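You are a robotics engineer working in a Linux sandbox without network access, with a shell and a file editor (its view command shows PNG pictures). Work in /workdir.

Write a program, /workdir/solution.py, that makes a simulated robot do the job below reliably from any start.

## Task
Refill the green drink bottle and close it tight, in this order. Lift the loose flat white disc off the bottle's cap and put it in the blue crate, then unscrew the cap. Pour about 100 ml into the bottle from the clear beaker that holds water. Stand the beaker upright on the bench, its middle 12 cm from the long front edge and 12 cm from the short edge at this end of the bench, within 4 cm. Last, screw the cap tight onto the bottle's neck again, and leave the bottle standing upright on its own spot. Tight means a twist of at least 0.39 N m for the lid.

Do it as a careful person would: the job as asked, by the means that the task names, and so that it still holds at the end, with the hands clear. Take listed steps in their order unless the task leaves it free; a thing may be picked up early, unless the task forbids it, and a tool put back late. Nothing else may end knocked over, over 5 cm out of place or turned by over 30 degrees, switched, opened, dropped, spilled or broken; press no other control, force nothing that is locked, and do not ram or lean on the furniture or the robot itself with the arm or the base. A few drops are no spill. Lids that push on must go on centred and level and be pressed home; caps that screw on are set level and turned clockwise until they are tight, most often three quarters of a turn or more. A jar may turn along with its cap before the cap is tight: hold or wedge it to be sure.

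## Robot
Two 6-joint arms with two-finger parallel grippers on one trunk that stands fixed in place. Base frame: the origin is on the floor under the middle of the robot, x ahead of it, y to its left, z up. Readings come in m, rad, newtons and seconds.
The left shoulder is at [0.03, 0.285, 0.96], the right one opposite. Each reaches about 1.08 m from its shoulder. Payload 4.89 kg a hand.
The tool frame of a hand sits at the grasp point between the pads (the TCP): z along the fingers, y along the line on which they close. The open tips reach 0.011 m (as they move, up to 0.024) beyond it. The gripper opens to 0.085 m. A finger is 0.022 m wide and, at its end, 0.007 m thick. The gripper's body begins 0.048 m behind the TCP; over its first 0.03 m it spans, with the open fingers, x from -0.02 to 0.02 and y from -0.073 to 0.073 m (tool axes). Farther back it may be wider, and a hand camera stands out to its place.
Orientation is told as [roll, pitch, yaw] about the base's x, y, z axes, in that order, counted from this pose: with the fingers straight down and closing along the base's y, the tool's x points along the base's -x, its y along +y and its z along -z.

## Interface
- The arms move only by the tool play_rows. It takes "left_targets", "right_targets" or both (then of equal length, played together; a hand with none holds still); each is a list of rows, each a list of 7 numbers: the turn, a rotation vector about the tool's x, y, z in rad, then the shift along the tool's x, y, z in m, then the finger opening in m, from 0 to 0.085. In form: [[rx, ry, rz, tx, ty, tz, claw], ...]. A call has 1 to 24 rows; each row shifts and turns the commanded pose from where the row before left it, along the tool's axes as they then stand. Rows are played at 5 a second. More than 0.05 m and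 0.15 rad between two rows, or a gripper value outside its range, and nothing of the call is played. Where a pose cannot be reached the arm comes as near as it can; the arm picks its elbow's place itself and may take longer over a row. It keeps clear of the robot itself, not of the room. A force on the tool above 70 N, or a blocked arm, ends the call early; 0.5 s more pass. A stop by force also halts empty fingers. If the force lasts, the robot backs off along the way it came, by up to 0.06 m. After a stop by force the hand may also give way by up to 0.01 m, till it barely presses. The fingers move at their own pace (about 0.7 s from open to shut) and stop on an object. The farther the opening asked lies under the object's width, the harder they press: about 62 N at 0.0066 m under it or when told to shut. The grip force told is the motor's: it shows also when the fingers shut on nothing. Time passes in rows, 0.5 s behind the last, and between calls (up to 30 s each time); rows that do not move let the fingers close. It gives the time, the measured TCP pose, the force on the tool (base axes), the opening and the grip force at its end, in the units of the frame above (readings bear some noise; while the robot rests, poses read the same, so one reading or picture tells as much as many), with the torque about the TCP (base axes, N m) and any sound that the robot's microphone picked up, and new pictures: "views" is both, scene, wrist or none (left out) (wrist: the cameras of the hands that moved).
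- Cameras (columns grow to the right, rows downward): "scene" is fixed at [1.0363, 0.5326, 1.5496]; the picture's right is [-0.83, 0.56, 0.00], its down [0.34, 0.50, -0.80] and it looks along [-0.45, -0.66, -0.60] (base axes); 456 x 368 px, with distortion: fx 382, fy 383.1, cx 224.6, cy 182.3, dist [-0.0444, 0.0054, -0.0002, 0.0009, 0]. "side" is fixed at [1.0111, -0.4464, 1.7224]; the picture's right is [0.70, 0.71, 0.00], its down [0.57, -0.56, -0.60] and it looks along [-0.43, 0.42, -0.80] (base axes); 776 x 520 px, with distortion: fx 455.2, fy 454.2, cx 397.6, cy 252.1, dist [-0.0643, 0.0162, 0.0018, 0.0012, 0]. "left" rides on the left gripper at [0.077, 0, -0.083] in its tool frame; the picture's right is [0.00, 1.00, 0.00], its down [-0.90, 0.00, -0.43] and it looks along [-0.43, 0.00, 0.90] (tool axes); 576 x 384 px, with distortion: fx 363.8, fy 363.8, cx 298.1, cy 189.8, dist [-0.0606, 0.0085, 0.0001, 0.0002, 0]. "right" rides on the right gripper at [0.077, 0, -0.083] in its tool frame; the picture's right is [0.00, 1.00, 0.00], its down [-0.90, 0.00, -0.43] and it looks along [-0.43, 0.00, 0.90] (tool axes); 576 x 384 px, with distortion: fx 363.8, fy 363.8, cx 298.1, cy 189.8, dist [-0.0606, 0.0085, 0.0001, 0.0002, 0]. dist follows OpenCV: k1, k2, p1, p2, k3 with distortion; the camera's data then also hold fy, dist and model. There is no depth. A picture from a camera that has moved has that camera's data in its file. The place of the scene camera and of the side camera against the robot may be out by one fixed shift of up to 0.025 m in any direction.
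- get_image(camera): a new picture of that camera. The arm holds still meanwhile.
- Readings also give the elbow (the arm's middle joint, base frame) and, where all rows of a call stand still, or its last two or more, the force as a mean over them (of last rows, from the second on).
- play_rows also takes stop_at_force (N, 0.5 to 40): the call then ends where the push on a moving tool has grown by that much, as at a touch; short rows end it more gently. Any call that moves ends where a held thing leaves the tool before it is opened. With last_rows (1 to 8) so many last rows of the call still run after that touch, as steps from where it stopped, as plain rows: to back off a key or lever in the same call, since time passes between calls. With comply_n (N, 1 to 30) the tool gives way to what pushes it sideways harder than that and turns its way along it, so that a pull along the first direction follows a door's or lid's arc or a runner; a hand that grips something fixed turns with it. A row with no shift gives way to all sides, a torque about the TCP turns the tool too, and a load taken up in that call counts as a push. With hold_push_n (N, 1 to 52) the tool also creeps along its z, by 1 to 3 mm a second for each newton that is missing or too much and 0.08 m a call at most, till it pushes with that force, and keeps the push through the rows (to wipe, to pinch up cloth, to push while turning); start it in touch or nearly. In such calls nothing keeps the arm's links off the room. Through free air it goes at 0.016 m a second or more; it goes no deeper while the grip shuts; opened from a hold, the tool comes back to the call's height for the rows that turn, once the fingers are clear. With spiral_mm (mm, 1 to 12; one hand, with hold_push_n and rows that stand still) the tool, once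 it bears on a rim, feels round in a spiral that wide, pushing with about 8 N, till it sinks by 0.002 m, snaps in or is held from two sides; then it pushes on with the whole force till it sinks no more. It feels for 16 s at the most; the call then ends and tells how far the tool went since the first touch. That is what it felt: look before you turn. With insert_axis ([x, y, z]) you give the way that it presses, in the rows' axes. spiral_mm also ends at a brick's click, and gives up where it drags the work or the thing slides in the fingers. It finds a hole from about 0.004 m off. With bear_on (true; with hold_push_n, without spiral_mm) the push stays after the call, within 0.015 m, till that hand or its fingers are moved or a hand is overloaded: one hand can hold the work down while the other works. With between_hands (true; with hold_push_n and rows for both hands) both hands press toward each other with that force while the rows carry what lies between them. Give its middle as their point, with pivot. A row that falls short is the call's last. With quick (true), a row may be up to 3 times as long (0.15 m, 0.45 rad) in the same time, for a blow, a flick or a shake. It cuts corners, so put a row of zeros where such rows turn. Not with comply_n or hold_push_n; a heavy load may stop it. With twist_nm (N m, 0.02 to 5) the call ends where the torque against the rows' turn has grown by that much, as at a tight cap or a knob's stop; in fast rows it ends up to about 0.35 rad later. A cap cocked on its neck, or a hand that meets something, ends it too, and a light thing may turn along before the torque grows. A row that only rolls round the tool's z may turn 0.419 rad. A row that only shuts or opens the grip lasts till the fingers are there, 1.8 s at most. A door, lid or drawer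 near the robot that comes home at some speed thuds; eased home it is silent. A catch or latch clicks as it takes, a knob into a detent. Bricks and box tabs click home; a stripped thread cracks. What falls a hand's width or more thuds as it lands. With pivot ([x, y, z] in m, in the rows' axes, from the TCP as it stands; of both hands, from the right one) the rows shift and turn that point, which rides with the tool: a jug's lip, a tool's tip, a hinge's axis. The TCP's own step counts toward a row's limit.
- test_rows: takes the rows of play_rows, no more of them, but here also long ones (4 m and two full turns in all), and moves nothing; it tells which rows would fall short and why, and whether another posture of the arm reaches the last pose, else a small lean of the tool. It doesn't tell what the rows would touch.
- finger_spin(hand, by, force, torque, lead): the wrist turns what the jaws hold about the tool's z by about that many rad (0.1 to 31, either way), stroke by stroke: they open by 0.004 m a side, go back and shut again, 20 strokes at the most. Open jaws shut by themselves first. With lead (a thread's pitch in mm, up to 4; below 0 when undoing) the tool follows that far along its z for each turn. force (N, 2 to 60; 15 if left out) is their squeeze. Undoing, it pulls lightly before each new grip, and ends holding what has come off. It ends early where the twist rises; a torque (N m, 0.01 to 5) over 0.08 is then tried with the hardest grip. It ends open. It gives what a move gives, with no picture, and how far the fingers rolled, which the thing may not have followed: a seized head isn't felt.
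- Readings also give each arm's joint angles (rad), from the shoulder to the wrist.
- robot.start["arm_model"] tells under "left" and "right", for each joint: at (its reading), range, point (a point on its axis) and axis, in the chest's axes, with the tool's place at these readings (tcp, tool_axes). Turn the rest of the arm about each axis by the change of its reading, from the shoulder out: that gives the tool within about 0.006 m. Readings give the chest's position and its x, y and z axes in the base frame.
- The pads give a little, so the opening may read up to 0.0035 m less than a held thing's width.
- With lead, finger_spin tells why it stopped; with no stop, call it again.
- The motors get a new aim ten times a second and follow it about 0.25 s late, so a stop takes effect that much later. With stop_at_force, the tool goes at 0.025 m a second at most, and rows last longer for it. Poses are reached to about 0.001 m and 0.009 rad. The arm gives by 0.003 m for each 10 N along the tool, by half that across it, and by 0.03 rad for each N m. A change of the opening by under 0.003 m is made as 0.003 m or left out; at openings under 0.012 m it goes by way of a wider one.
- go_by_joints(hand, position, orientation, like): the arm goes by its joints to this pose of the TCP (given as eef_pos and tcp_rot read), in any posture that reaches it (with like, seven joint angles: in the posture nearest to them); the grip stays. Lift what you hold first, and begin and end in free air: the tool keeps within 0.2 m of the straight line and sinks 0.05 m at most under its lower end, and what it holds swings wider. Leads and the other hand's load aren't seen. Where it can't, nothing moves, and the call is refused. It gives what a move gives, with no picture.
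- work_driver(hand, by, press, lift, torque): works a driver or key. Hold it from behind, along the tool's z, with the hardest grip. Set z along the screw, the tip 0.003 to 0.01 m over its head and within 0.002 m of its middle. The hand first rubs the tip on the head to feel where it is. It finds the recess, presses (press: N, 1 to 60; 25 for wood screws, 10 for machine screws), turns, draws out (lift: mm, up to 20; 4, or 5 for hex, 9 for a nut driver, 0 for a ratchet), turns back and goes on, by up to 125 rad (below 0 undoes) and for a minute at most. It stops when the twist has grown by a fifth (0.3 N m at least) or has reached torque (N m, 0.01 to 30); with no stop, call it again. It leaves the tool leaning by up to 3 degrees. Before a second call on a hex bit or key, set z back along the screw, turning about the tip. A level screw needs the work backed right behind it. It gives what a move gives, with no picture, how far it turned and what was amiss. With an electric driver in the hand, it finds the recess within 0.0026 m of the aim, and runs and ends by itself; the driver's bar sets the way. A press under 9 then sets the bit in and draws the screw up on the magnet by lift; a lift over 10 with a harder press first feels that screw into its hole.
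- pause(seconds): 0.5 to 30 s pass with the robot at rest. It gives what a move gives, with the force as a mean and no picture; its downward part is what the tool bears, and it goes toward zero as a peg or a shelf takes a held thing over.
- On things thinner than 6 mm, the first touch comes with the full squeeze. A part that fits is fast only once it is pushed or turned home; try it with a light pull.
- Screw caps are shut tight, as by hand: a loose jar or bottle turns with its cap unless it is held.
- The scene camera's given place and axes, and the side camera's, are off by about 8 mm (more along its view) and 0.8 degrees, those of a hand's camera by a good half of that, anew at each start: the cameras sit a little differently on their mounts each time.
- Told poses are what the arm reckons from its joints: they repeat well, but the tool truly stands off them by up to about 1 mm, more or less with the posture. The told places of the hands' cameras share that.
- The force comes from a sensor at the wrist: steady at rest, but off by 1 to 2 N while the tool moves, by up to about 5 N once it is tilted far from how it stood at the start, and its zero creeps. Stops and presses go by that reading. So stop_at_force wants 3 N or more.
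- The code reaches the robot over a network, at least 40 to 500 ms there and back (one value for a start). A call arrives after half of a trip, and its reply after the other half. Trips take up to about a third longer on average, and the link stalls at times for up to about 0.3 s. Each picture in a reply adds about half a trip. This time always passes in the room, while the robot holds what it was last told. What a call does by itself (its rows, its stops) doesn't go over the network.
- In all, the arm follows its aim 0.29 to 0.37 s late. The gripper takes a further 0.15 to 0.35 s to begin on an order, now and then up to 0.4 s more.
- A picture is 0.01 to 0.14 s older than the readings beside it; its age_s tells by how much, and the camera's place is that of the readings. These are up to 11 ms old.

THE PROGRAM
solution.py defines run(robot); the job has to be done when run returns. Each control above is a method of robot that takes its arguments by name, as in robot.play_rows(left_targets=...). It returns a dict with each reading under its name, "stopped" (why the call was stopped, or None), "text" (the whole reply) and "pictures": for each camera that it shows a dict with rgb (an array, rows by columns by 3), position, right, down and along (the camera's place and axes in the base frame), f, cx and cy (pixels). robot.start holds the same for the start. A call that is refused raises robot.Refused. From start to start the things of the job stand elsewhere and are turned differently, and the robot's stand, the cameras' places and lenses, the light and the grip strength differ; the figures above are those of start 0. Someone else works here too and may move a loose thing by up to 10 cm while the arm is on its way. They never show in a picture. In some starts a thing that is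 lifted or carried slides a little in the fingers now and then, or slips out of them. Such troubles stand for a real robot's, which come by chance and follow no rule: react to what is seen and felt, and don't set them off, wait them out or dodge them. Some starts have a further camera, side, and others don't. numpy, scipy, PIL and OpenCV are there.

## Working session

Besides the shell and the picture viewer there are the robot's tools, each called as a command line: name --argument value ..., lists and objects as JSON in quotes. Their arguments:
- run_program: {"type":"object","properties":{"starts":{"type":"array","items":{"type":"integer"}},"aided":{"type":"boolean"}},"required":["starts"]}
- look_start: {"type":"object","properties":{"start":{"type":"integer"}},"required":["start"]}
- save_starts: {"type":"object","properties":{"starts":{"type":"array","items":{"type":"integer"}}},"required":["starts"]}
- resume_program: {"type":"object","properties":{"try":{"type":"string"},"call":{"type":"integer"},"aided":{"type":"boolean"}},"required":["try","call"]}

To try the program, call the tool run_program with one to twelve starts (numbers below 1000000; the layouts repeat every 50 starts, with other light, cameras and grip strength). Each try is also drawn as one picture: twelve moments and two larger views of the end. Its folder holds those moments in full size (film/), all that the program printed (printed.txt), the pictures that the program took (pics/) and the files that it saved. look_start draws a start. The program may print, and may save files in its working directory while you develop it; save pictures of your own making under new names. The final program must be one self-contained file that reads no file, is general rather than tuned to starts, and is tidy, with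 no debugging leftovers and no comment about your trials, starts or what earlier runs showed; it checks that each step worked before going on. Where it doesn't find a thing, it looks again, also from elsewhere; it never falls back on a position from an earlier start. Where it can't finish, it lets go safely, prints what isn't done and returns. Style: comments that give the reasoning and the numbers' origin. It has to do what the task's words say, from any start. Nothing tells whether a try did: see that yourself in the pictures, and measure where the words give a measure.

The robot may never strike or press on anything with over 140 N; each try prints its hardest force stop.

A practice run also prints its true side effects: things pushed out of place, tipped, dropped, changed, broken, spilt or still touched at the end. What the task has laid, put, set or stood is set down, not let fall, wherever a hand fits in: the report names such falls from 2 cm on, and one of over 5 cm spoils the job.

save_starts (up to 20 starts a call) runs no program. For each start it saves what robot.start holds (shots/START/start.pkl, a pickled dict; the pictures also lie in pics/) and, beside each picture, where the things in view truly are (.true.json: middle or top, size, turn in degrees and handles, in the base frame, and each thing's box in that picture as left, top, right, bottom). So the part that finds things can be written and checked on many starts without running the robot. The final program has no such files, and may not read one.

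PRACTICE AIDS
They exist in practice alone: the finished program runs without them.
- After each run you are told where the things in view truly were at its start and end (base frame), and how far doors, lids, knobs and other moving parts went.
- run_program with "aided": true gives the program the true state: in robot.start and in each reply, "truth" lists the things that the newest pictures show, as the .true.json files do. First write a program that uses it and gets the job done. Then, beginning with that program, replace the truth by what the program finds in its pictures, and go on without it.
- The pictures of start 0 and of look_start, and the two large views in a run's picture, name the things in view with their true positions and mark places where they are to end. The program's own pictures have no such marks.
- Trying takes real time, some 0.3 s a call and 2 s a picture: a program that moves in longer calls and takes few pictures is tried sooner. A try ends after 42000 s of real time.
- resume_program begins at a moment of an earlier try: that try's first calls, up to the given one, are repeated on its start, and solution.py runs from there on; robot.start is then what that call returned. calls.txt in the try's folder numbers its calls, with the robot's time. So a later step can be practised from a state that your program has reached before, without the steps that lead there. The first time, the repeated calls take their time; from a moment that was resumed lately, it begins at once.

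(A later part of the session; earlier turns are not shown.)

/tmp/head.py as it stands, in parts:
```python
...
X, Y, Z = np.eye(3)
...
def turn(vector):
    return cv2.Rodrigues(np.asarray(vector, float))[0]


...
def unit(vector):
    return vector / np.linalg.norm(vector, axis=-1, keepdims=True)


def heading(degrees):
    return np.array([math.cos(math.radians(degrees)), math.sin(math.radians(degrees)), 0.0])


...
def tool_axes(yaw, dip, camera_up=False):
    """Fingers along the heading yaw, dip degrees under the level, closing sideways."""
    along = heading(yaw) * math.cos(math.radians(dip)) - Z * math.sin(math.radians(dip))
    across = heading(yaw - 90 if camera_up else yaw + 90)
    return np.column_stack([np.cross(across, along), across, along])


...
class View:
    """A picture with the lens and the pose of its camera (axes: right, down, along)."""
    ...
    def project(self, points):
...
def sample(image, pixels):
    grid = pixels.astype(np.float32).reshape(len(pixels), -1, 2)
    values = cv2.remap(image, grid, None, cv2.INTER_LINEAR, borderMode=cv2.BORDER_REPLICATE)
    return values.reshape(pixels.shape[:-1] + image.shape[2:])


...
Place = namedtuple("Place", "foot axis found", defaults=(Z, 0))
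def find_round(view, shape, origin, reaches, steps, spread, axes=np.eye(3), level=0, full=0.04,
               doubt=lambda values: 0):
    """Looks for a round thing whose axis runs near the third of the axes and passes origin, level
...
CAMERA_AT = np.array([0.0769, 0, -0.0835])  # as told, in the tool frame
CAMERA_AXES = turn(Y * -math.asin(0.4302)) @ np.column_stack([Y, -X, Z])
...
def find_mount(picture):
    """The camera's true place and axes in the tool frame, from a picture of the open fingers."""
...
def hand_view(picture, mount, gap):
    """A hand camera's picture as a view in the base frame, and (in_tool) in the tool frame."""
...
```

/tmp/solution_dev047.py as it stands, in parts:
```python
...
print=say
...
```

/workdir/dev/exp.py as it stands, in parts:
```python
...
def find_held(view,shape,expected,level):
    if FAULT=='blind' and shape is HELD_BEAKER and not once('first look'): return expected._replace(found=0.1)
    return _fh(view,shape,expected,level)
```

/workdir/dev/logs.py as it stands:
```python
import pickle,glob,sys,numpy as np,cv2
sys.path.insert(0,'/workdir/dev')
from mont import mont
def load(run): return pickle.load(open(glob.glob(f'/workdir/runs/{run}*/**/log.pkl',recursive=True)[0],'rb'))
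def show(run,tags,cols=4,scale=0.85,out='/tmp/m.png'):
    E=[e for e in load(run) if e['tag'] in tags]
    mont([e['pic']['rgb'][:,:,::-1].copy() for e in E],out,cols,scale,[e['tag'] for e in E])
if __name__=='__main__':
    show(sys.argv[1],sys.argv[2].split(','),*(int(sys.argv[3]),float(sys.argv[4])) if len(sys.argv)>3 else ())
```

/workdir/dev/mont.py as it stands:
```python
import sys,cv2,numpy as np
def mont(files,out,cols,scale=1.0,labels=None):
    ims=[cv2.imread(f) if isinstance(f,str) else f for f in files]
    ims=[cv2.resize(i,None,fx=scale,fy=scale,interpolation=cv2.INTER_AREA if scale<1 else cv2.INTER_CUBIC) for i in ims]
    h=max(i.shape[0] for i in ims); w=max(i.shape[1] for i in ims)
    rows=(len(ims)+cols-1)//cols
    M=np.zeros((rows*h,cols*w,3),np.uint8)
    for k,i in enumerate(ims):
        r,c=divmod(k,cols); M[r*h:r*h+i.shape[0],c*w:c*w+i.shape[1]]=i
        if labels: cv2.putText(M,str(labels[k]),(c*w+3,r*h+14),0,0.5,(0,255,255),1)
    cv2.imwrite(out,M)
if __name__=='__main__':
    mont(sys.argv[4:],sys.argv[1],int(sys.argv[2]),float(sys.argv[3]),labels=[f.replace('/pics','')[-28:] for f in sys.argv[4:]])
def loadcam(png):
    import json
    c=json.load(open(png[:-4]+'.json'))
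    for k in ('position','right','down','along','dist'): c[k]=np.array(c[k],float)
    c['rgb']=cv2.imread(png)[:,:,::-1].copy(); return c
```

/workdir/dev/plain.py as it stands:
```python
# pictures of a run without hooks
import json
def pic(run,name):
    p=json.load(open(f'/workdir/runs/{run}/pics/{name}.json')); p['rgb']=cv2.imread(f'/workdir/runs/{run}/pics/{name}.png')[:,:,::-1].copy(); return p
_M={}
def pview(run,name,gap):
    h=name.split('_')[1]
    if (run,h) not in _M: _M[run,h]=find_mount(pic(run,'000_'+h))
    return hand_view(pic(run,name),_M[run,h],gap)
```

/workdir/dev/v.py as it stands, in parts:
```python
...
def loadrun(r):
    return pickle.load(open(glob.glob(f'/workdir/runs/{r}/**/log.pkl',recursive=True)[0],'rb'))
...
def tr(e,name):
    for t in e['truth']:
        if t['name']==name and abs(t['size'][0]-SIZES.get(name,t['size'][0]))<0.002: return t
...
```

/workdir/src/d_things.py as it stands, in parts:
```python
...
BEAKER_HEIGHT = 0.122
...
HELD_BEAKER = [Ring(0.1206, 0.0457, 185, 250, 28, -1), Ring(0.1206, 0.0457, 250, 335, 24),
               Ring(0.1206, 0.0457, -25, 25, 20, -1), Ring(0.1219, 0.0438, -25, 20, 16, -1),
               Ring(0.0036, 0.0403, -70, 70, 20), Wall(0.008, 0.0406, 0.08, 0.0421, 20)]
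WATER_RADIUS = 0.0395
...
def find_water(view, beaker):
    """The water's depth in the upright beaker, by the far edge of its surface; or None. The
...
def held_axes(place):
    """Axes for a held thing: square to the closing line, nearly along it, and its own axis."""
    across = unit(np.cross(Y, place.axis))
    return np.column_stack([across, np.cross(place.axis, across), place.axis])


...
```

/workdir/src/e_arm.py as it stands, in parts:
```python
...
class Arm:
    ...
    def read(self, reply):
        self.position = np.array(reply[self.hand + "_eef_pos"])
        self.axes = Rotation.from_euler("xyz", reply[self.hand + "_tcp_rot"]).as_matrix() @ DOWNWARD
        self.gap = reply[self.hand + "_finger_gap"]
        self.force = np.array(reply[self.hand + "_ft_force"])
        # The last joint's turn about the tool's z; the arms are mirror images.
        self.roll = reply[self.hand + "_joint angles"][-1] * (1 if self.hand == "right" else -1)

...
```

View /tmp/levels.png

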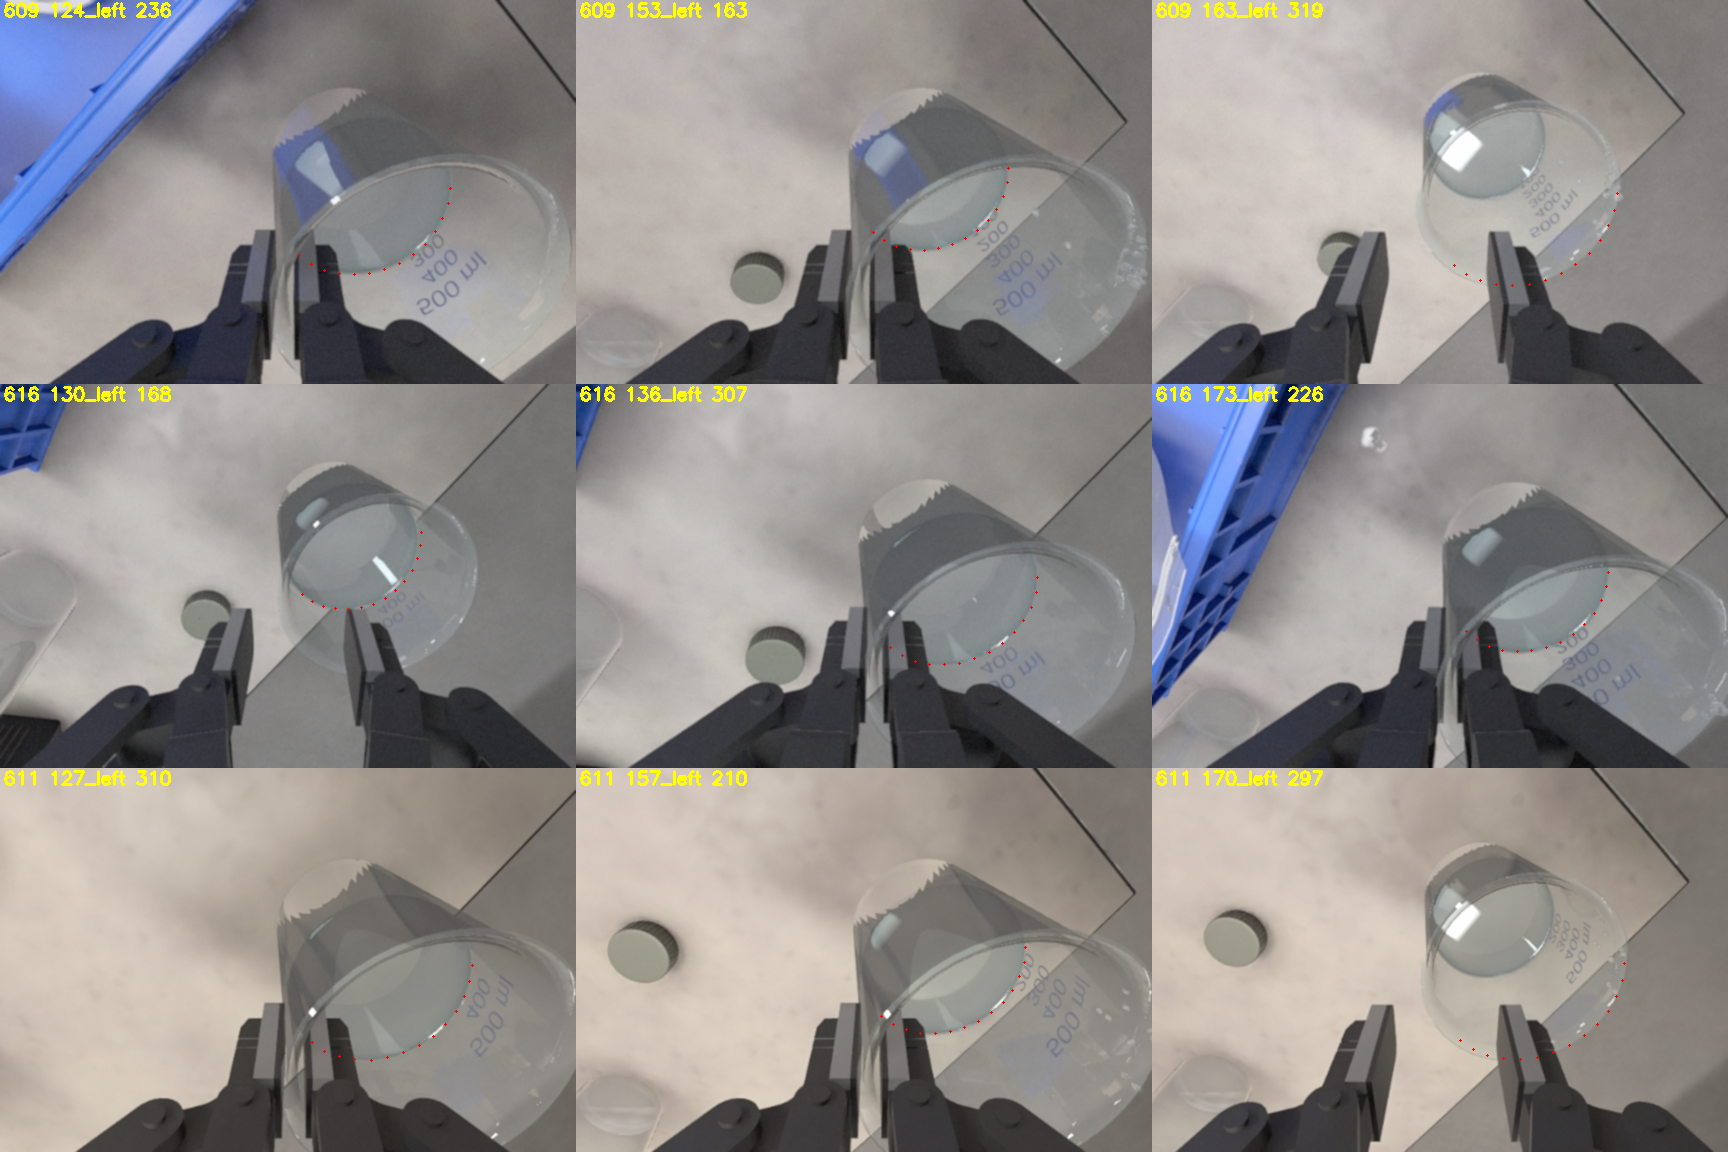

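```bash
cd /workdir && cat > dev/prior.py <<'EOF'
exec(open('/workdir/dev/v.py').read()); exec(open('/workdir/dev/plain.py').read())
def pinch_axes(side): return turn(np.cross(Z, heading(side)) * math.radians(6)) @ tool_axes(side + 90, 90)
A=pinch_axes(0); EXPECT=Place(-(0.0412*X+(BEAKER_HEIGHT-0.006)*Z)@A,Z@A)
print(EXPECT)
rng=np.random.default_rng(0)
for r,n,dz in (('063_start609','124_left',0),('063_start616','166_left',-0.004),('063_start616','173_left',-0.004),('063_start611','127_left',0)):
    d='/workdir/runs/'+r
    j=json.load(open(f'{d}/pics/{n}.json')); R=np.column_stack([j['right'],j['down'],j['along']])@CAMERA_AXES.T; p=np.array(j['position'])-R@CAMERA_AT
    v=pview(r,n,0.006)
    for k in range(10):
        E=Place(EXPECT.foot+dz*Z+rng.normal(0,1,3)*[0.001,0.0005,0.001],unit(EXPECT.axis+rng.normal(0,0.004,3)))
        h=find_held(v,HELD_BEAKER,E,0.11); P=Place(p+R@h.foot,R@h.axis); w=find_water(v,P)
        print(r,n,(h.foot*1000).round(1),h.axis.round(3),'found %.2f'%h.found,'ml',w and round(1e6*math.pi*WATER_RADIUS**2*(w-0.004)),flush=True)
EOF
python3 dev/prior.py
```

```text
Place(foot=array([0.  , 0.03, 0.12]), axis=array([-0.  ,  0.1 , -0.99]), found=0)
063_start609 124_left [ -2.9  30.5 113. ] [ 0.04  0.09 -0.99] found 0.58 ml 236
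063_start609 124_left [ -2.9  30.5 113. ] [ 0.04  0.09 -0.99] found 0.57 ml 235
063_start609 124_left [ -2.9  30.5 113. ] [ 0.04  0.09 -0.99] found 0.57 ml 235
063_start609 124_left [ -2.9  30.5 113. ] [ 0.04  0.09 -0.99] found 0.57 ml 236
063_start609 124_left [ -2.9  30.5 113. ] [ 0.04  0.09 -0.99] found 0.57 ml 236
063_start609 124_left [ -3.   30.5 113. ] [ 0.04  0.09 -0.99] found 0.57 ml 236
063_start609 124_left [ -2.9  30.5 113. ] [ 0.04  0.09 -0.99] found 0.57 ml 235
063_start609 124_left [ -2.2  29.5 118.6] [ 0.02  0.11 -0.99] found 0.68 ml 259
063_start609 124_left [ -2.2  29.5 118.6] [ 0.02  0.11 -0.99] found 0.67 ml 259
063_start609 124_left [ -2.9  30.5 113. ] [ 0.04  0.09 -0.99] found 0.58 ml 235
063_start616 166_left [  1.   31.9 110.3] [-0.01  0.08 -1.  ] found 0.57 ml 231
063_start616 166_left [ -0.4  34.1 116.4] [-0.02  0.08 -1.  ] found 0.53 ml 243
063_start616 166_left [ -0.7  34.8 111.9] [-0.01  0.06 -1.  ] found 0.71 ml 225
063_start616 166_left [ -0.1  33.9 116.7] [-0.03  0.08 -1.  ] found 0.55 ml 245
063_start616 166_left [ -0.7  34.8 111.9] [-0.01  0.06 -1.  ] found 0.71 ml 225
063_start616 166_left [ -0.1  33.9 116.5] [-0.03  0.08 -1.  ] found 0.51 ml 245
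063_start616 166_left [  1.   32.  110.3] [-0.01  0.08 -1.  ] found 0.56 ml 231
063_start616 166_left [ -0.2  34.  106.1] [ 0.01  0.06 -1.  ] found 0.77 ml 209
063_start616 166_left [ -0.7  34.8 111.9] [-0.01  0.06 -1.  ] found 0.70 ml 225
063_start616 166_left [  1.5  31.  109.8] [-0.01  0.09 -1.  ] found 0.57 ml 233
063_start616 173_left [ -0.7  34.5 113.5] [-0.01  0.07 -1.  ] found 0.63 ml 229
063_start616 173_left [ -0.1  33.8 106.1] [ 0.01  0.06 -1.  ] found 0.75 ml 206
063_start616 173_left [ -0.6  34.4 106.9] [ 0.01  0.07 -1.  ] found 0.59 ml 204
063_start616 173_left [ -0.7  34.5 113.2] [-0.01  0.07 -1.  ] found 0.66 ml 228
063_start616 173_left [  0.1  33.4 105.9] [ 0.01  0.06 -1.  ] found 0.70 ml 207
063_start616 173_left [  0.1  33.4 105.9] [ 0.01  0.06 -1.  ] found 0.70 ml 207
063_start616 173_left [  0.1  33.4 105.9] [ 0.01  0.06 -1.  ] found 0.70 ml 207
063_start616 173_left [ -0.6  34.2 115.6] [-0.02  0.07 -1.  ] found 0.56 ml 237
063_start616 173_left [ -0.3  34.  115.5] [-0.02  0.07 -1.  ] found 0.57 ml 239
063_start616 173_left [  0.1  33.4 105.9] [ 0.01  0.06 -1.  ] found 0.71 ml 207
063_start611 127_left [ -1.4  29.4 118.2] [ 0.01  0.1  -0.99] found 0.85 ml 310
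063_start611 127_left [ -1.4  29.5 118.2] [ 0.01  0.1  -0.99] found 0.82 ml 310
063_start611 127_left [ -1.4  29.4 118.2] [ 0.01  0.1  -0.99] found 0.85 ml 310
063_start611 127_left [ -1.4  29.4 118.2] [ 0.01  0.1  -0.99] found 0.85 ml 310
063_start611 127_left [ -1.4  29.4 118.2] [ 0.01  0.1  -0.99] found 0.85 ml 310
063_start611 127_left [ -1.4  29.4 118.2] [ 0.01  0.1  -0.99] found 0.85 ml 310
063_start611 127_left [ -1.4  29.4 118.2] [ 0.01  0.1  -0.99] found 0.85 ml 310
063_start611 127_left [ -1.4  29.4 118.2] [ 0.01  0.1  -0.99] found 0.85 ml 310
063_start611 127_left [ -1.4  29.4 118.2] [ 0.01  0.1  -0.99] found 0.85 ml 310
063_start611 127_left [ -1.3  29.6 118.2] [ 0.01  0.1  -0.99] found 0.79 ml 310
```

```bash
cd /workdir && cat dev/heldb.py dev/logs.py dev/hooks.py; ls runs | sed 's/_.*//' | uniq -c | tr '\n' ' '; echo; for d in runs/*; do f=$(find $d -name log.pkl | head -1); [ -n "$f" ] && echo -n "$(basename $d) "; done; df -h /workdir | tail -1
```

```text
exec(open('/workdir/dev/v.py').read())
RS=[os.path.basename(d) for d in sorted(glob.glob('/workdir/runs/02[1367]_*'))]
DATA=[]
for r in RS:
    L,M=run_data(r)
    for e in L:
        if e['cam']=='left' and e.get('load')=='beaker' and tr(e,'beaker'):
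            e['run']=r; DATA.append((e,hand_view(e['pic'],M['left'],e['gap'])))
def bench(fn,show=6):
    E=[];F=[]
    for e,v in DATA:
        pl=fn(v,Place(*e['held'])); E.append((pl.foot+.061*pl.axis-(np.array(tr(e,'beaker')['centre'])-e['p'])@e['R'])*1000); F.append(pl.found)
    E=np.array(E); n=np.linalg.norm(E-np.median(E,0),axis=1)
    print(len(E),'median',np.median(E,0),'sd',E.std(0),'p95',np.percentile(n,95).round(1),'found',np.min(F).round(2),np.mean(F).round(2),[(DATA[k][0]['run'][9:],n[k].round(1)) for k in np.argsort(-n)[:show]])
    return E
import pickle,glob,sys,numpy as np,cv2
sys.path.insert(0,'/workdir/dev')
from mont import mont
def load(run): return pickle.load(open(glob.glob(f'/workdir/runs/{run}*/**/log.pkl',recursive=True)[0],'rb'))
def show(run,tags,cols=4,scale=0.85,out='/tmp/m.png'):
    E=[e for e in load(run) if e['tag'] in tags]
    mont([e['pic']['rgb'][:,:,::-1].copy() for e in E],out,cols,scale,[e['tag'] for e in E])
if __name__=='__main__':
    show(sys.argv[1],sys.argv[2].split(','),*(int(sys.argv[3]),float(sys.argv[4])) if len(sys.argv)>3 else ())


# ---- development hooks
import pickle,os,traceback,sys
np.set_printoptions(precision=1,suppress=True,linewidth=200)
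LOG=[]; LINES=[]; CLOCK=[0]
def say(*a): LINES.append(f'{CLOCK[0]:6.1f} '+' '.join(str(x) for x in a))
print=say
def _things(r): 
    t=r.get('truth'); return [] if t is None else t['things'] if isinstance(t,dict) else t
def _who():
    f=sys._getframe(2); n=[]
    while f:
        if isinstance(f.f_locals.get('self'),Job) and f.f_code.co_name not in('work','with_left','with_right'): n.append(f.f_code.co_name)
        f=f.f_back
    return '/'.join(n[::-1])
NAMES={'disc':('plastic lid',.074,.0055),'bottle':('drink bottle',.064,.1125),'cap':('lid',.038,.008),'beaker':('beaker',.092,.061)}
def _true(key):
    n,s,dz=NAMES[key]
    for t in LOG[-1]['truth']:
        if t['name']==n and abs(t['size'][0]-s)<.003: return t,dz
    return None,dz
class Spy:
    def __init__(s,robot): s._r=robot; s.start=robot.start; s.Refused=robot.Refused
    def __getattr__(s,k):
        def call(**kw):
            r=getattr(s._r,k)(**kw)
            if 'clock' in r: CLOCK[0]=r['clock']
            h='right' if 'right_targets' in kw or kw.get('hand')=='right' else 'left'
            if r.get('stopped') or 'hold_push_n' in kw or k=='finger_spin': say('  ',_who(),k,{a:b for a,b in kw.items() if 'targets' not in a and a!='views'},str(r.get('stopped'))[:60],'p',np.array(r[h+'_eef_pos'])*1000,'F',r[h+'_ft_force'],'M',r[h+'_moment'][2],r.get('fingers rolled',''))
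            for l in r.get('text','').split('\n'):
                if 'sound' in l or 'heard' in l or 'spiral' in l: say('   SOUND',l[:150])
            if k=='get_image': LOG.append(dict(tag=_who(),cam=kw['camera'],pic=r['pictures'][kw['camera']],truth=_things(r),clock=CLOCK[0]))
            return r
        return call
_look=Arm.look
def look(s):
    v=_look(s); LOG[-1].update(p=s.position,R=s.axes,gap=s.gap,hand=s.hand,held=s.held and tuple(s.held),load=s.load); return v
Arm.look=look
_measure=Arm.measure
def measure(s,shape,level):
    old=s.held; ok=_measure(s,shape,level); t,dz=_true(s.load)
    say('   held',LOG[-1]['tag'],s.load,round(s.held.found,2),'moved',(s.held.foot+level*s.held.axis-old.foot-level*old.axis)*1000,np.degrees(s.held.axis-old.axis),*(('err',(s.load_at(dz)-t['centre'])*1000,'tilt',round(math.degrees(math.acos(min(1,(s.axes@s.held.axis)[2]))),1),t['tilt']) if t else ())); return ok
Arm.measure=measure
_fs=find_standing
def find_standing(view,shape,near,reach,least,**k):
    r=_fs(view,shape,near,reach,least,**k); nm=[k for k,v in globals().items() if v is shape and k.isupper()][0]
    key={'DISC':'disc','COVERED_BOTTLE':'bottle','BOTTLE':'bottle','LABEL':'bottle','CAP':'cap','CAP_TOP':'cap','BEAKER':'beaker'}.get(nm); t,dz=_true(key) if key else (None,0)
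    say('   find',LOG[-1]['tag'],nm,None if r is None else (r+dz*Z-t['centre'])*1000 if t else r*1000,round(FOUND[0],2)); return r
FOUND=[0]; _fr=find_round
def find_round(*a,**k):
    p=_fr(*a,**k); FOUND[0]=p.found; return p
STROKES=0
class Done(Exception): pass
_stroke=Job.stroke
def stroke(s,mouth,amount):
    _stroke(s,mouth,amount); say('STROKE of',round(amount),'water',round(s.water),'onset',round(tilt_for(s.water),1))
    s.right.look()
Job.stroke=stroke
_pour=Job.pour
def pour(s):
    _pour(s); say('POURED',round(s.poured))
    if STROKES:
        s.left.move(s.left.position+0.15*Z); s.right.move(s.right.position+[0,0,0.01]); s.robot.get_image(camera='scene'); raise Done()
Job.pour=pour
_cl=cap_lift
def cap_lift(*a):
    r=_cl(*a); say('   cap_lift',r and round(r*1000,1)); return r
_fc=find_crate
def find_crate(*a):
    r=_fc(*a); t=[t for t in LOG[-1]['truth'] if t['name']=='sample crate']
    say('   crate',LOG[-1]['tag'],r and ((r.middle-t[0]['centre'])[:2]*1000 if t else r.middle*1000),r and round(bearing(r.axes[:,0])),t and t[0]['yaw']); return r
_fk=find_corner
def find_corner(*a):
    r=_fk(*a); say('   corner',None if r is None else r*1000); return r
def exp_id():
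    for i in range(100):
        try: os.mkdir(f'/tmp/expids/{i}'); return i
        except FileExistsError: pass
_run=run
def run(robot):
    import builtins
    if EXP: k=exp_id(); globals().update(EXP[k%len(EXP)]); say('EXP',k,EXP[k%len(EXP)])
    for c,p in robot.start['pictures'].items(): LOG.append(dict(tag='start',cam=c,pic=p,truth=_things(robot.start),gap=.085))
    try: _run(Spy(robot))
    except Done: pass
    except Exception: say('CRASH',traceback.format_exc())
    pickle.dump(LOG,open('log.pkl','wb')); open('log.txt','w').write('\n'.join(LINES)+'\n')
    builtins.print('\n'.join(l[:200] for l in LINES if not l[7:].startswith('  ')))
_mv=Arm.move
def move(s,position=None,axes=None,*a,**k):
    r=_mv(s,position,axes,*a,**k)
    if not r and axes is not None:
        off=np.linalg.norm(turn_vector(s.axes.T@axes))
        if off>0.06 or abs(s.roll)>2.6: say('   ANGLE',_who(),s.hand,round(off,3),'roll',s.roll)
    return r
Arm.move=move
      1 004       1 005       1 006       1 007       1 008       1 009       1 010       1 011       1 012       1 013       1 014       2 015       6 016       3 017      12 018       3 019       6 020       6 021       1 022      12 023      12 024       1 025       2 026      12 027       2 028      12 029       1 030       1 031       1 032       2 033       7 034       8 035       4 036      12 037      12 038       1 039       6 040       6 041       2 042       2 043       2 044       4 045       4 046       4 047       1 048       1 049       1 050       1 051       1 052       1 053       1 054       1 055       1 056       1 057       1 058       1 059      12 060       1 061       4 062      12 063 
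017_start19 017_start33 017_start44 018_start0 018_start1 018_start10 018_start12 018_start2 018_start3 018_start4 018_start5 018_start6 018_start7 018_start8 018_start9 019_start0 019_start4 019_start5 020_start11 020_start4 020_start5 020_start7 020_start8 020_start9 021_start11 021_start4 021_start5 021_start7 021_start8 021_start9 023_start11 023_start13 023_start14 023_start15 023_start16 023_start17 023_start18 023_start20 023_start21 023_start22 023_start4 023_start9 024_start11 024_start23 024_start27 024_start3 024_start31 024_start33 024_start35 024_start41 024_start43 024_start5 024_start6 024_start9 026_start27 026_start9 027_start11 027_start23 027_start3 027_start31 027_start33 027_start35 027_start41 027_start43 027_start5 027_start6 027_start77 027_start9 028_start22 028_start27 029_start24 029_start25 029_start26 029_start28 029_start29 029_start30 029_start32 029_start34 029_start36 029_start37 029_start38 029_start39 033_start34 033_start39 036_start40 036_start42 036_start45 036_start46 039_start6 040_start20 040_start21 040_start24 040_start25 040_start27 040_start6 041_start28 041_start29 041_start31 041_start32 041_start33 041_start37 042_start38 042_start43 043_start38 043_start43 044_start38 044_start43 045_start20 045_start21 045_start24 045_start43 046_start25 046_start27 046_start28 046_start43 047_start27 047_start29 047_start31 047_start32 062_start20 062_start37 062_start521 062_start533 /dev/vda        252G  7.8G   74G  10% /
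```

```bash
cd /workdir && cat dev/margins.py dev/stress.py dev/exp.py | head -150; cat dev/mont.py
```

```text
import glob,re,sys,collections,numpy as np
D=collections.defaultdict(list)
for f in sorted(glob.glob('/workdir/runs/'+sys.argv[1]+'_*/log.txt')):
    r=f.split('/')[-2].replace('_start',':')
    for l in open(f):
        m=re.match(r'\s*\S+\s+find (\S+) (\S+) (None|\[.*\]) (\S+)',l)
        if m: D[m[2]+' '+m[1].split('/')[-1]].append((float(m[4]),r+('!' if m[3]=='None' else '')))
        m=re.match(r'\s*\S+\s+held (\S+) (\S+) (?:True |False )?(\S+)',l)
        if m: D['held '+m[2]+' '+m[1].split('/')[0]].append((float(m[3]),r))
for k,v in sorted(D.items()):
    v.sort(); print(f'{k:32s} n={len(v):3d} med {v[len(v)//2][0]:.2f} ',' '.join(f'{a:.2f}({b})' for a,b in v[:6]))
exec(open('/workdir/dev/v.py').read())
import collections
RS=['029_start'+s for s in sys.argv[2].split(',')]
MODES={'plain':(None,0,0),'bright':(225,2,0),'dark':(68,2.5,0),'blur':(None,1.5,0.9)}
rng=np.random.default_rng(0)
_fr=find_round; FOUND=[0]
def find_round(*a,**k):
    p=_fr(*a,**k); FOUND[0]=p.found; return p
for mode in sys.argv[1].split(','):
  target,noise,blur=MODES[mode]; OUT=collections.defaultdict(list)
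  for r in RS:
    L=loadrun(r); gain={}; M={}
    def deg(e):
        im=np.asarray(e['pic']['rgb'],np.float32)
        if e['cam'] not in gain: gain[e['cam']]=target/np.percentile(im.mean(-1),70) if target else 1
        if blur: im=cv2.GaussianBlur(im,(0,0),blur)
        return dict(e['pic'],rgb=np.clip(im*gain[e['cam']]+noise*rng.standard_normal(im.shape),0,255).astype(np.uint8))
    c=[t for e in L for t in e['truth'] if t['name']=='sample crate'][0]; crate=Crate(*c['centre'][:2],math.radians(c['yaw']))
    b=[t for e in L for t in e['truth'] if t['name']=='lab bench'][0]; corner=np.array([b['centre'][0]-0.966/2+0.014,b['centre'][1]+3.77/2-0.003,BENCH])
    def put(k,found,err): OUT[k].append((found,err,r[9:]))
    for e in L:
        if e['cam'] not in('left','right'): continue
        pic=deg(e); tag=e['tag']
        if tag=='start':
            M[e['cam']]=find_mount(pic); m0=run_data(r)[1][e['cam']]
            put('mount',M[e['cam']] is not None,99 if M[e['cam']] is None else 1000*np.linalg.norm(M[e['cam']][0]-m0[0])); M[e['cam']]=M[e['cam']] or m0; continue
        v=hand_view(pic,M[e['cam']],e['gap'])
        def st(k,shape,name,dz,reach):
            t=tr(e,name)
            if not t: return
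            f=np.array(t['centre'])-dz*Z; p=find_standing(v,shape,f+[.003,-.002,0],reach,0); put(k,FOUND[0],1000*np.linalg.norm(p-f))
        last=tag.split('/')[-1]
        if tag=='survey' and e['cam']=='right':
            c2=find_crate(v); put('crate',c2 is not None,99 if c2 is None else 1000*np.linalg.norm(c2.middle-crate.middle)+99*(c2.axes[:,1]@crate.axes[:,1]>0))
        elif tag=='survey':
            k=find_corner(v.hide(crate.corners())); put('corner',k is not None,0 if k is None else 1000*np.linalg.norm(k-corner))
        elif last=='pick_disc': st('disc',DISC,'plastic lid',.0055,.03)
        elif last=='pick_bottle': st('bottle',BOTTLE,'drink bottle',.1125,.05)
        elif last=='locate_beaker': v.hide(crate.corners()); st('beaker far',BEAKER,'beaker',.061,.1)
        elif last=='pick_cap': st('cap',CAP,'lid',.008,.1)
        elif e.get('load') in('beaker','cap','bottle'):
            shape,level,name,dz={'beaker':(HELD_BEAKER,.11,'beaker',.061),'cap':(HELD_CAP,.008,'lid',.008),'bottle':(HELD_SHUT_BOTTLE if tag[:3] in('uns','tig','sta') else HELD_OPEN_BOTTLE,.142,'drink bottle',.1125)}[e['load']]
            if tag=='pour/pour_once' and e['cam']=='right': continue
            h=Place(*e['held']); pl=find_held(v,shape,h,level); top={'beaker':.122,'cap':0,'bottle':.225}[e['load']]
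            p0=find_held(hand_view(e['pic'],run_data(r)[1][e['cam']],e['gap']),shape,h,level)
            put('held '+e['load']+(' stand' if tag=='stand_bottle' else ''),pl.found,1000*np.linalg.norm(pl.foot+top*pl.axis-p0.foot-top*p0.axis))
            if last=='gauge':
                w=[find_water(u,Place(e['p']+e['R']@q.foot,e['R']@q.axis)) for u,q in((hand_view(e['pic'],run_data(r)[1][e['cam']],e['gap']),p0),(v,pl))]
                put('water ml',FOUND[0],99 if None in w else abs(w[0]-w[1])*4900)
        elif last in('pick_beaker','stand_beaker'): st('beaker near',BEAKER,'beaker',.061,.02)
        elif tag=='unscrew' and e['cam']=='left': st('cap top',CAP_TOP,'lid',.008,.008)
    _C.clear()
  print('==',mode)
  for k,v in OUT.items():
    f=min(v); e=max(v,key=lambda x:x[1]); print(f'{k:18s} n={len(v):3d} found min {f[0]:.2f}({f[2]}) med {np.median([x[0] for x in v]):.2f}  err med {np.median([x[1] for x in v]):.1f} max {e[1]:.1f}({e[2]})')
  sys.stdout.flush()
EXP=[dict(FAULT='loose'),dict(FAULT='stop'),dict(FAULT='moved'),dict(FAULT='drop')]
FAULT=None; ONCE=set()
def once(k):
    if k in ONCE: return False
    ONCE.add(k); say('INJECT',k); return True
_cl2=cap_lift
def cap_lift(*a):
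    r=_cl2(*a)
    if FAULT=='loose' and sys._getframe(1).f_code.co_name=='close_bottle' and once('loose'): return 0.003
    return r
_sd=set_down
def set_down(arm,foot,*a):
    if FAULT=='loose' and arm.load=='bottle' and once('beside'): foot=foot+[-0.01,0.03,0]
    return _sd(arm,foot,*a)
_st2=Job.stroke
def stroke(s,*a):
    if FAULT=='stop' and once('stop'): raise Failure('injected')
    return _st2(s,*a)
Job.stroke=stroke
_ci=close_in
def close_in(name,arm,shape,foot,*a,**k):
    if FAULT=='moved' and once(name): foot=foot+{'disc':[-.03,-.07,0],'bottle':[-.02,.06,0],'beaker':[-.05,.06,0],'cap':[.03,.04,0]}[name]
    return _ci(name,arm,shape,foot,*a,**k)
_settle=Arm.settle
def settle(s,pose,*a,**k):
    if FAULT=='drop' and s.load=='cap' and once('drop'):
        p,ax=pose(); s.move(p+[0,0,0.03],ax); s.release(0.055); raise Setback('the cap has slipped out of the fingers')
    return _settle(s,pose,*a,**k)
Arm.settle=settle
EXP=[dict(FAULT='upturn2'),dict(FAULT='upturn2'),dict(FAULT='loose'),dict(FAULT='stop')]
_lay=Job.lay_cap
def lay_cap(s):
    if FAULT in('upturn','upturn2') and once('upturn'): s.regrip_bottle(meanwhile=s.turn_cap_over); say('flipped')
    _lay(s)
    if FAULT=='upturn2': s.cap=None
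Job.lay_cap=lay_cap
_sd2=set_down
def set_down(arm,foot,*a):
    was=arm.load; _sd2(arm,foot,*a)
    if FAULT=='upturn' and was=='cap' and once('lost'): raise Setback('the cap has slipped out of the fingers')
EXP=[dict(FAULT=None),dict(FAULT=None),dict(FAULT='shallow'),dict(FAULT='blind')]
_grip=Arm.grip
def grip(s,opening):
    if FAULT=='shallow' and opening==0.012 and once('shallow'): s.move(s.position+0.019*Z)
    _grip(s,opening)
Arm.grip=grip
_fh=find_held
def find_held(view,shape,expected,level):
    if FAULT=='blind' and shape is HELD_BEAKER and not once('first look'): return expected._replace(found=0.1)
    return _fh(view,shape,expected,level)
import sys,cv2,numpy as np
def mont(files,out,cols,scale=1.0,labels=None):
    ims=[cv2.imread(f) if isinstance(f,str) else f for f in files]
    ims=[cv2.resize(i,None,fx=scale,fy=scale,interpolation=cv2.INTER_AREA if scale<1 else cv2.INTER_CUBIC) for i in ims]
    h=max(i.shape[0] for i in ims); w=max(i.shape[1] for i in ims)
    rows=(len(ims)+cols-1)//cols
    M=np.zeros((rows*h,cols*w,3),np.uint8)
    for k,i in enumerate(ims):
        r,c=divmod(k,cols); M[r*h:r*h+i.shape[0],c*w:c*w+i.shape[1]]=i
        if labels: cv2.putText(M,str(labels[k]),(c*w+3,r*h+14),0,0.5,(0,255,255),1)
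    cv2.imwrite(out,M)
if __name__=='__main__':
    mont(sys.argv[4:],sys.argv[1],int(sys.argv[2]),float(sys.argv[3]),labels=[f.replace('/pics','')[-28:] for f in sys.argv[4:]])
def loadcam(png):
    import json
    c=json.load(open(png[:-4]+'.json'))
    for k in ('position','right','down','along','dist'): c[k]=np.array(c[k],float)
    c['rgb']=cv2.imread(png)[:,:,::-1].copy(); return c
```

```bash
cd /workdir && cat > dev/mkheld.py <<'EOF'
# all pictures of the held beaker: with truth (aided logs) and without (plain runs)
exec(open('/workdir/dev/v.py').read()); exec(open('/workdir/dev/plain.py').read())
def pinch_axes(side): return turn(np.cross(Z, heading(side)) * math.radians(6)) @ tool_axes(side + 90, 90)
A=pinch_axes(0); EXPECT=Place(-(0.0412*X+(BEAKER_HEIGHT-0.006)*Z)@A,Z@A)
OUT=[]
if sys.argv[1]=='aided':
  for d in sorted(glob.glob('/workdir/runs/*')):
    r=os.path.basename(d)
    if r<'021' or not glob.glob(d+'/**/log.pkl',recursive=True): continue
    L=loadrun(r); E=[e for e in L if e['cam']=='left' and e.get('load')=='beaker']
    if not E: continue
    M=find_mount([e for e in L if e['tag']=='start' and e['cam']=='left'][0]['pic'])
    for e in E:
        t=tr(e,'beaker')
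        OUT.append(dict(run=r,name=e['tag'],pic=e['pic'],mount=M,gap=e['gap'],p=e['p'],R=e['R'],held=tuple(e['held']),true=None if t is None else (np.array(t['centre'])-e['p'])@e['R'],tilt=t and t['tilt']))
else:
  for d in sorted(glob.glob('/workdir/runs/*')):
    r=os.path.basename(d)
    if r<'034' or glob.glob(d+'/**/log.pkl',recursive=True) or not os.path.exists(d+'/pics/000_left.png'): continue
    M=find_mount(pic(r,'000_left'))
    for n in sorted(os.path.basename(f)[:-4] for f in glob.glob(f'{d}/pics/*_left.png'))[1:]:
        P=pic(r,n); R=np.column_stack([P['right'],P['down'],P['along']])@CAMERA_AXES.T; p=np.array(P['position'])-R@CAMERA_AT
        if -R[2,2]>0.9998: continue
        g=P['rgb'].mean(-1)
        OUT.append(dict(run=r,name=n,pic=P,mount=M,gap=0.006,p=p,R=R,held=tuple(EXPECT),true=None))
print(len(OUT)); pickle.dump(OUT,open(f'/tmp/held_{sys.argv[1]}.pkl','wb'))
EOF
(python3 dev/mkheld.py aided & python3 dev/mkheld.py plain; wait); ls -la /tmp/held_*; free -g
```

```text
394
677
-rw-r--r-- 1 agent agent 261799031 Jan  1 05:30 /tmp/held_aided.pkl
-rw-r--r-- 1 agent agent 449619209 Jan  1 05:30 /tmp/held_plain.pkl
               total        used        free      shared  buff/cache   available
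Mem:               3           0           0           0           2           3
Swap:              0           0           0
```

```bash
cd /workdir && cat > dev/multi.py <<'EOF'
exec(open('/workdir/dev/v.py').read())
D=pickle.load(open(f'/tmp/held_{sys.argv[1]}.pkl','rb'))
def closed(e):
    v=View(e['pic'],*e['mount']); P=np.array([(0.012,w*y,z) for w in(1,-1) for y in (0.008,0.010) for z in(-0.01,0,0.005)])
    g=v.rgb.mean(-1); return sample(g,v.project(P)).max()<0.6*np.median(g[:200])
if sys.argv[1]=='plain':
    n=len(D); D=[e for e in D if closed(e)]; print(n,len(D)); pickle.dump(D,open('/tmp/held_plain.pkl','wb'))
OUT=[]
for k,e in enumerate(D):
    v=hand_view(e['pic'],e['mount'],e['gap']); t0=time.time()
    h=find_held(v,HELD_BEAKER,Place(*e['held']),0.11); t1=time.time()-t0
    alts=[]
    for dz in np.arange(-0.012,0.0121,0.003):
        a=find_round(v.in_tool,HELD_BEAKER,h.foot+(0.11+dz)*h.axis,[0.004,0.002,0.001,0.06,0.04],[0.001,0.001,0.001,0.015,0.01],[0.01, 0.0015, 0.01, 0.15, 0.02],held_axes(h),0.11) if 0 else None
    OUT.append((e['run'],e['name'],tuple(h),e['true']))
    err=None if e['true'] is None else (h.foot+0.061*h.axis-e['true'])*1000
    if h.found<0.68 or (err is not None and np.linalg.norm(err)>3): print(k,e['run'],e['name'],(h.foot*1000).round(1),h.axis.round(3),'found %.2f'%h.found,err,'%.1fs'%t1,flush=True)
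pickle.dump(OUT,open(f'/tmp/base_{sys.argv[1]}.pkl','wb'))
F=np.array([o[2][2] for o in OUT]); print(len(F),np.percentile(F,[1,5,10,25,50,75]))
EOF
(python3 dev/multi.py aided > /tmp/a.txt & python3 dev/multi.py plain > /tmp/p.txt; wait); cat /tmp/a.txt; echo; cat /tmp/p.txt
```

```text
14 021_start7 pour [  8.1  32.8 108.4] [-0.07  0.07 -0.99] found 0.67 [ 0.41 -0.45  1.11] 0.7s
47 023_start20 pour/stroke [ -0.2  29.  126. ] [-0.02  0.11 -0.99] found 0.55 [-1.31  0.55  6.69] 6.2s
57 026_start27 pour/pick_beaker/gauge [  0.5  29.4 118.5] [-0.    0.1  -0.99] found 0.67 [0.19 0.23 0.35] 0.7s
373 062_start37 pour/stand_beaker/hold_over_goal [ -4.7  11.6 147.1] [ 0.02  0.25 -0.97] found 0.79 [-2.11  4.51  5.96] 5.3s
374 062_start37 pour/stand_beaker/hold_over_goal [ -3.5   8.8 145.1] [ 0.02  0.27 -0.96] found 0.81 [-1.76  2.91  4.16] 0.7s
375 062_start37 pour/stand_beaker/hold_over_goal [ -3.7   9.  145.4] [ 0.02  0.27 -0.96] found 0.87 [-1.87  2.94  4.08] 0.6s
394 [0.69 0.73 0.76 0.79 0.82 0.84]

677 47
0 034_start140 138_left [  0.8  29.  118.6] [ 0.    0.1  -0.99] found 0.67 None 0.7s
2 034_start148 100_left [  4.6  32.6 109.9] [-0.05  0.09 -0.99] found 0.29 None 5.5s
3 034_start149 100_left [ -4.6 -12.1 147.9] [-0.01  0.45 -0.89] found 0.15 None 5.6s
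4 035_start222 102_left [  5.2  25.8 112.8] [-0.06  0.16 -0.99] found 0.25 None 5.7s
5 035_start235 101_left [  9.4 -12.2 147.7] [-0.1   0.45 -0.89] found 0.13 None 5.8s
6 035_start241 102_left [ -9.   28.6 118.1] [ 0.06  0.11 -0.99] found 0.31 None 6.0s
9 037_start300 101_left [ -9.   21.5 127.4] [ 0.01  0.17 -0.99] found 0.33 None 6.0s
10 037_start300 105_left [ 10.1  -9.7 148.6] [-0.18  0.41 -0.89] found 0.34 None 5.9s
13 037_start307 101_left [  2.1  22.2 125. ] [-0.02  0.15 -0.99] found 0.29 None 5.5s
15 037_start313 099_left [  0.3  23.5 123.5] [-0.    0.15 -0.99] found 0.24 None 5.2s
18 037_start326 099_left [ 32.1  24.1 109.8] [-0.22  0.17 -0.96] found 0.24 None 5.1s
21 038_start402 101_left [ -7.  -12.1 145.3] [ 0.    0.46 -0.89] found 0.10 None 5.8s
22 038_start405 103_left [  1.2  -1.6 141.4] [ 0.    0.36 -0.94] found 0.18 None 5.4s
23 038_start411 106_left [ -6.3 -13.1 147.8] [-0.01  0.45 -0.89] found 0.37 None 5.6s
25 038_start412 102_left [ -5.6 -10.9 146.7] [-0.01  0.45 -0.89] found 0.23 None 5.4s
26 038_start414 106_left [  9.1  22.1 130.6] [-0.1   0.16 -0.98] found 0.13 None 5.7s
28 038_start417 099_left [ -5.8  29.5 117.5] [ 0.04  0.11 -0.99] found 0.24 None 5.4s
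31 060_start520 105_left [ -1.   16.  132.2] [-0.02  0.21 -0.98] found 0.28 None 5.0s
32 060_start525 104_left [-33.6  -5.3 138.5] [ 0.19  0.4  -0.89] found 0.30 None 5.1s
33 060_start527 105_left [  0.5   8.9 137. ] [-0.    0.26 -0.97] found 0.18 None 4.9s
34 060_start529 106_left [-25.7  28.7 115.1] [ 0.19  0.12 -0.98] found 0.28 None 5.3s
35 060_start537 109_left [  1.1  -7.8 144.4] [ 0.01  0.4  -0.92] found 0.17 None 5.0s
36 060_start538 104_left [-35.8  -4.8 136.5] [ 0.21  0.39 -0.9 ] found 0.27 None 6.0s
37 063_start603 107_left [ -1.9 -11.6 146.3] [-0.03  0.45 -0.89] found 0.11 None 5.6s
39 063_start606 108_left [  2.6   9.8 133.6] [-0.01  0.27 -0.96] found 0.12 None 5.5s
40 063_start609 103_left [ -0.2  29.4 120.6] [-0.    0.1  -0.99] found 0.17 None 5.6s
41 063_start611 106_left [  0.7 -13.2 150.2] [-0.    0.45 -0.89] found 0.18 None 5.4s
42 063_start616 115_left [ 38.9  29.6 118.5] [-0.21  0.12 -0.97] found 0.30 None 5.9s
44 063_start622 107_left [ 12.5  29.9 105.5] [-0.1   0.11 -0.99] found 0.24 None 5.9s
47 [0.1  0.12 0.14 0.23 0.3  0.76]
```

```bash
cd /workdir && python3 dev/mkheld.py plain && cat > /tmp/f.py <<'EOF'
exec(open('/workdir/dev/v.py').read())
D=pickle.load(open('/tmp/held_plain.pkl','rb'))
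def dark(e):
    v=View(e['pic'],*e['mount']); P=np.array([(0.013,w*y,z) for w in(1,-1) for y in (0.012,0.014) for z in(-0.012,-0.016,-0.02)])
    g=v.rgb.mean(-1); return np.percentile(sample(g,v.project(P)),80)/np.percentile(g,75)
s=np.array([dark(e) for e in D]); print(np.histogram(s,np.arange(0,1.3,0.1)))
K=[e for e,x in zip(D,s) if x<0.42 and e['p'][2]>0.85]; print(len(K)); pickle.dump(K,open('/tmp/held_plain2.pkl','wb'))
mont([e['pic']['rgb'][:,:,::-1].copy() for e in K[::8][:40]],'/tmp/m.png',8,0.35)
EOF
python3 /tmp/f.py
```

```text
677
(array([  0, 214, 214,   9,  12,  18,  58,  12,  17,  56,  56,   8]), array([0. , 0.1, 0.2, 0.3, 0.4, 0.5, 0.6, 0.7, 0.8, 0.9, 1. , 1.1, 1.2]))
437
```

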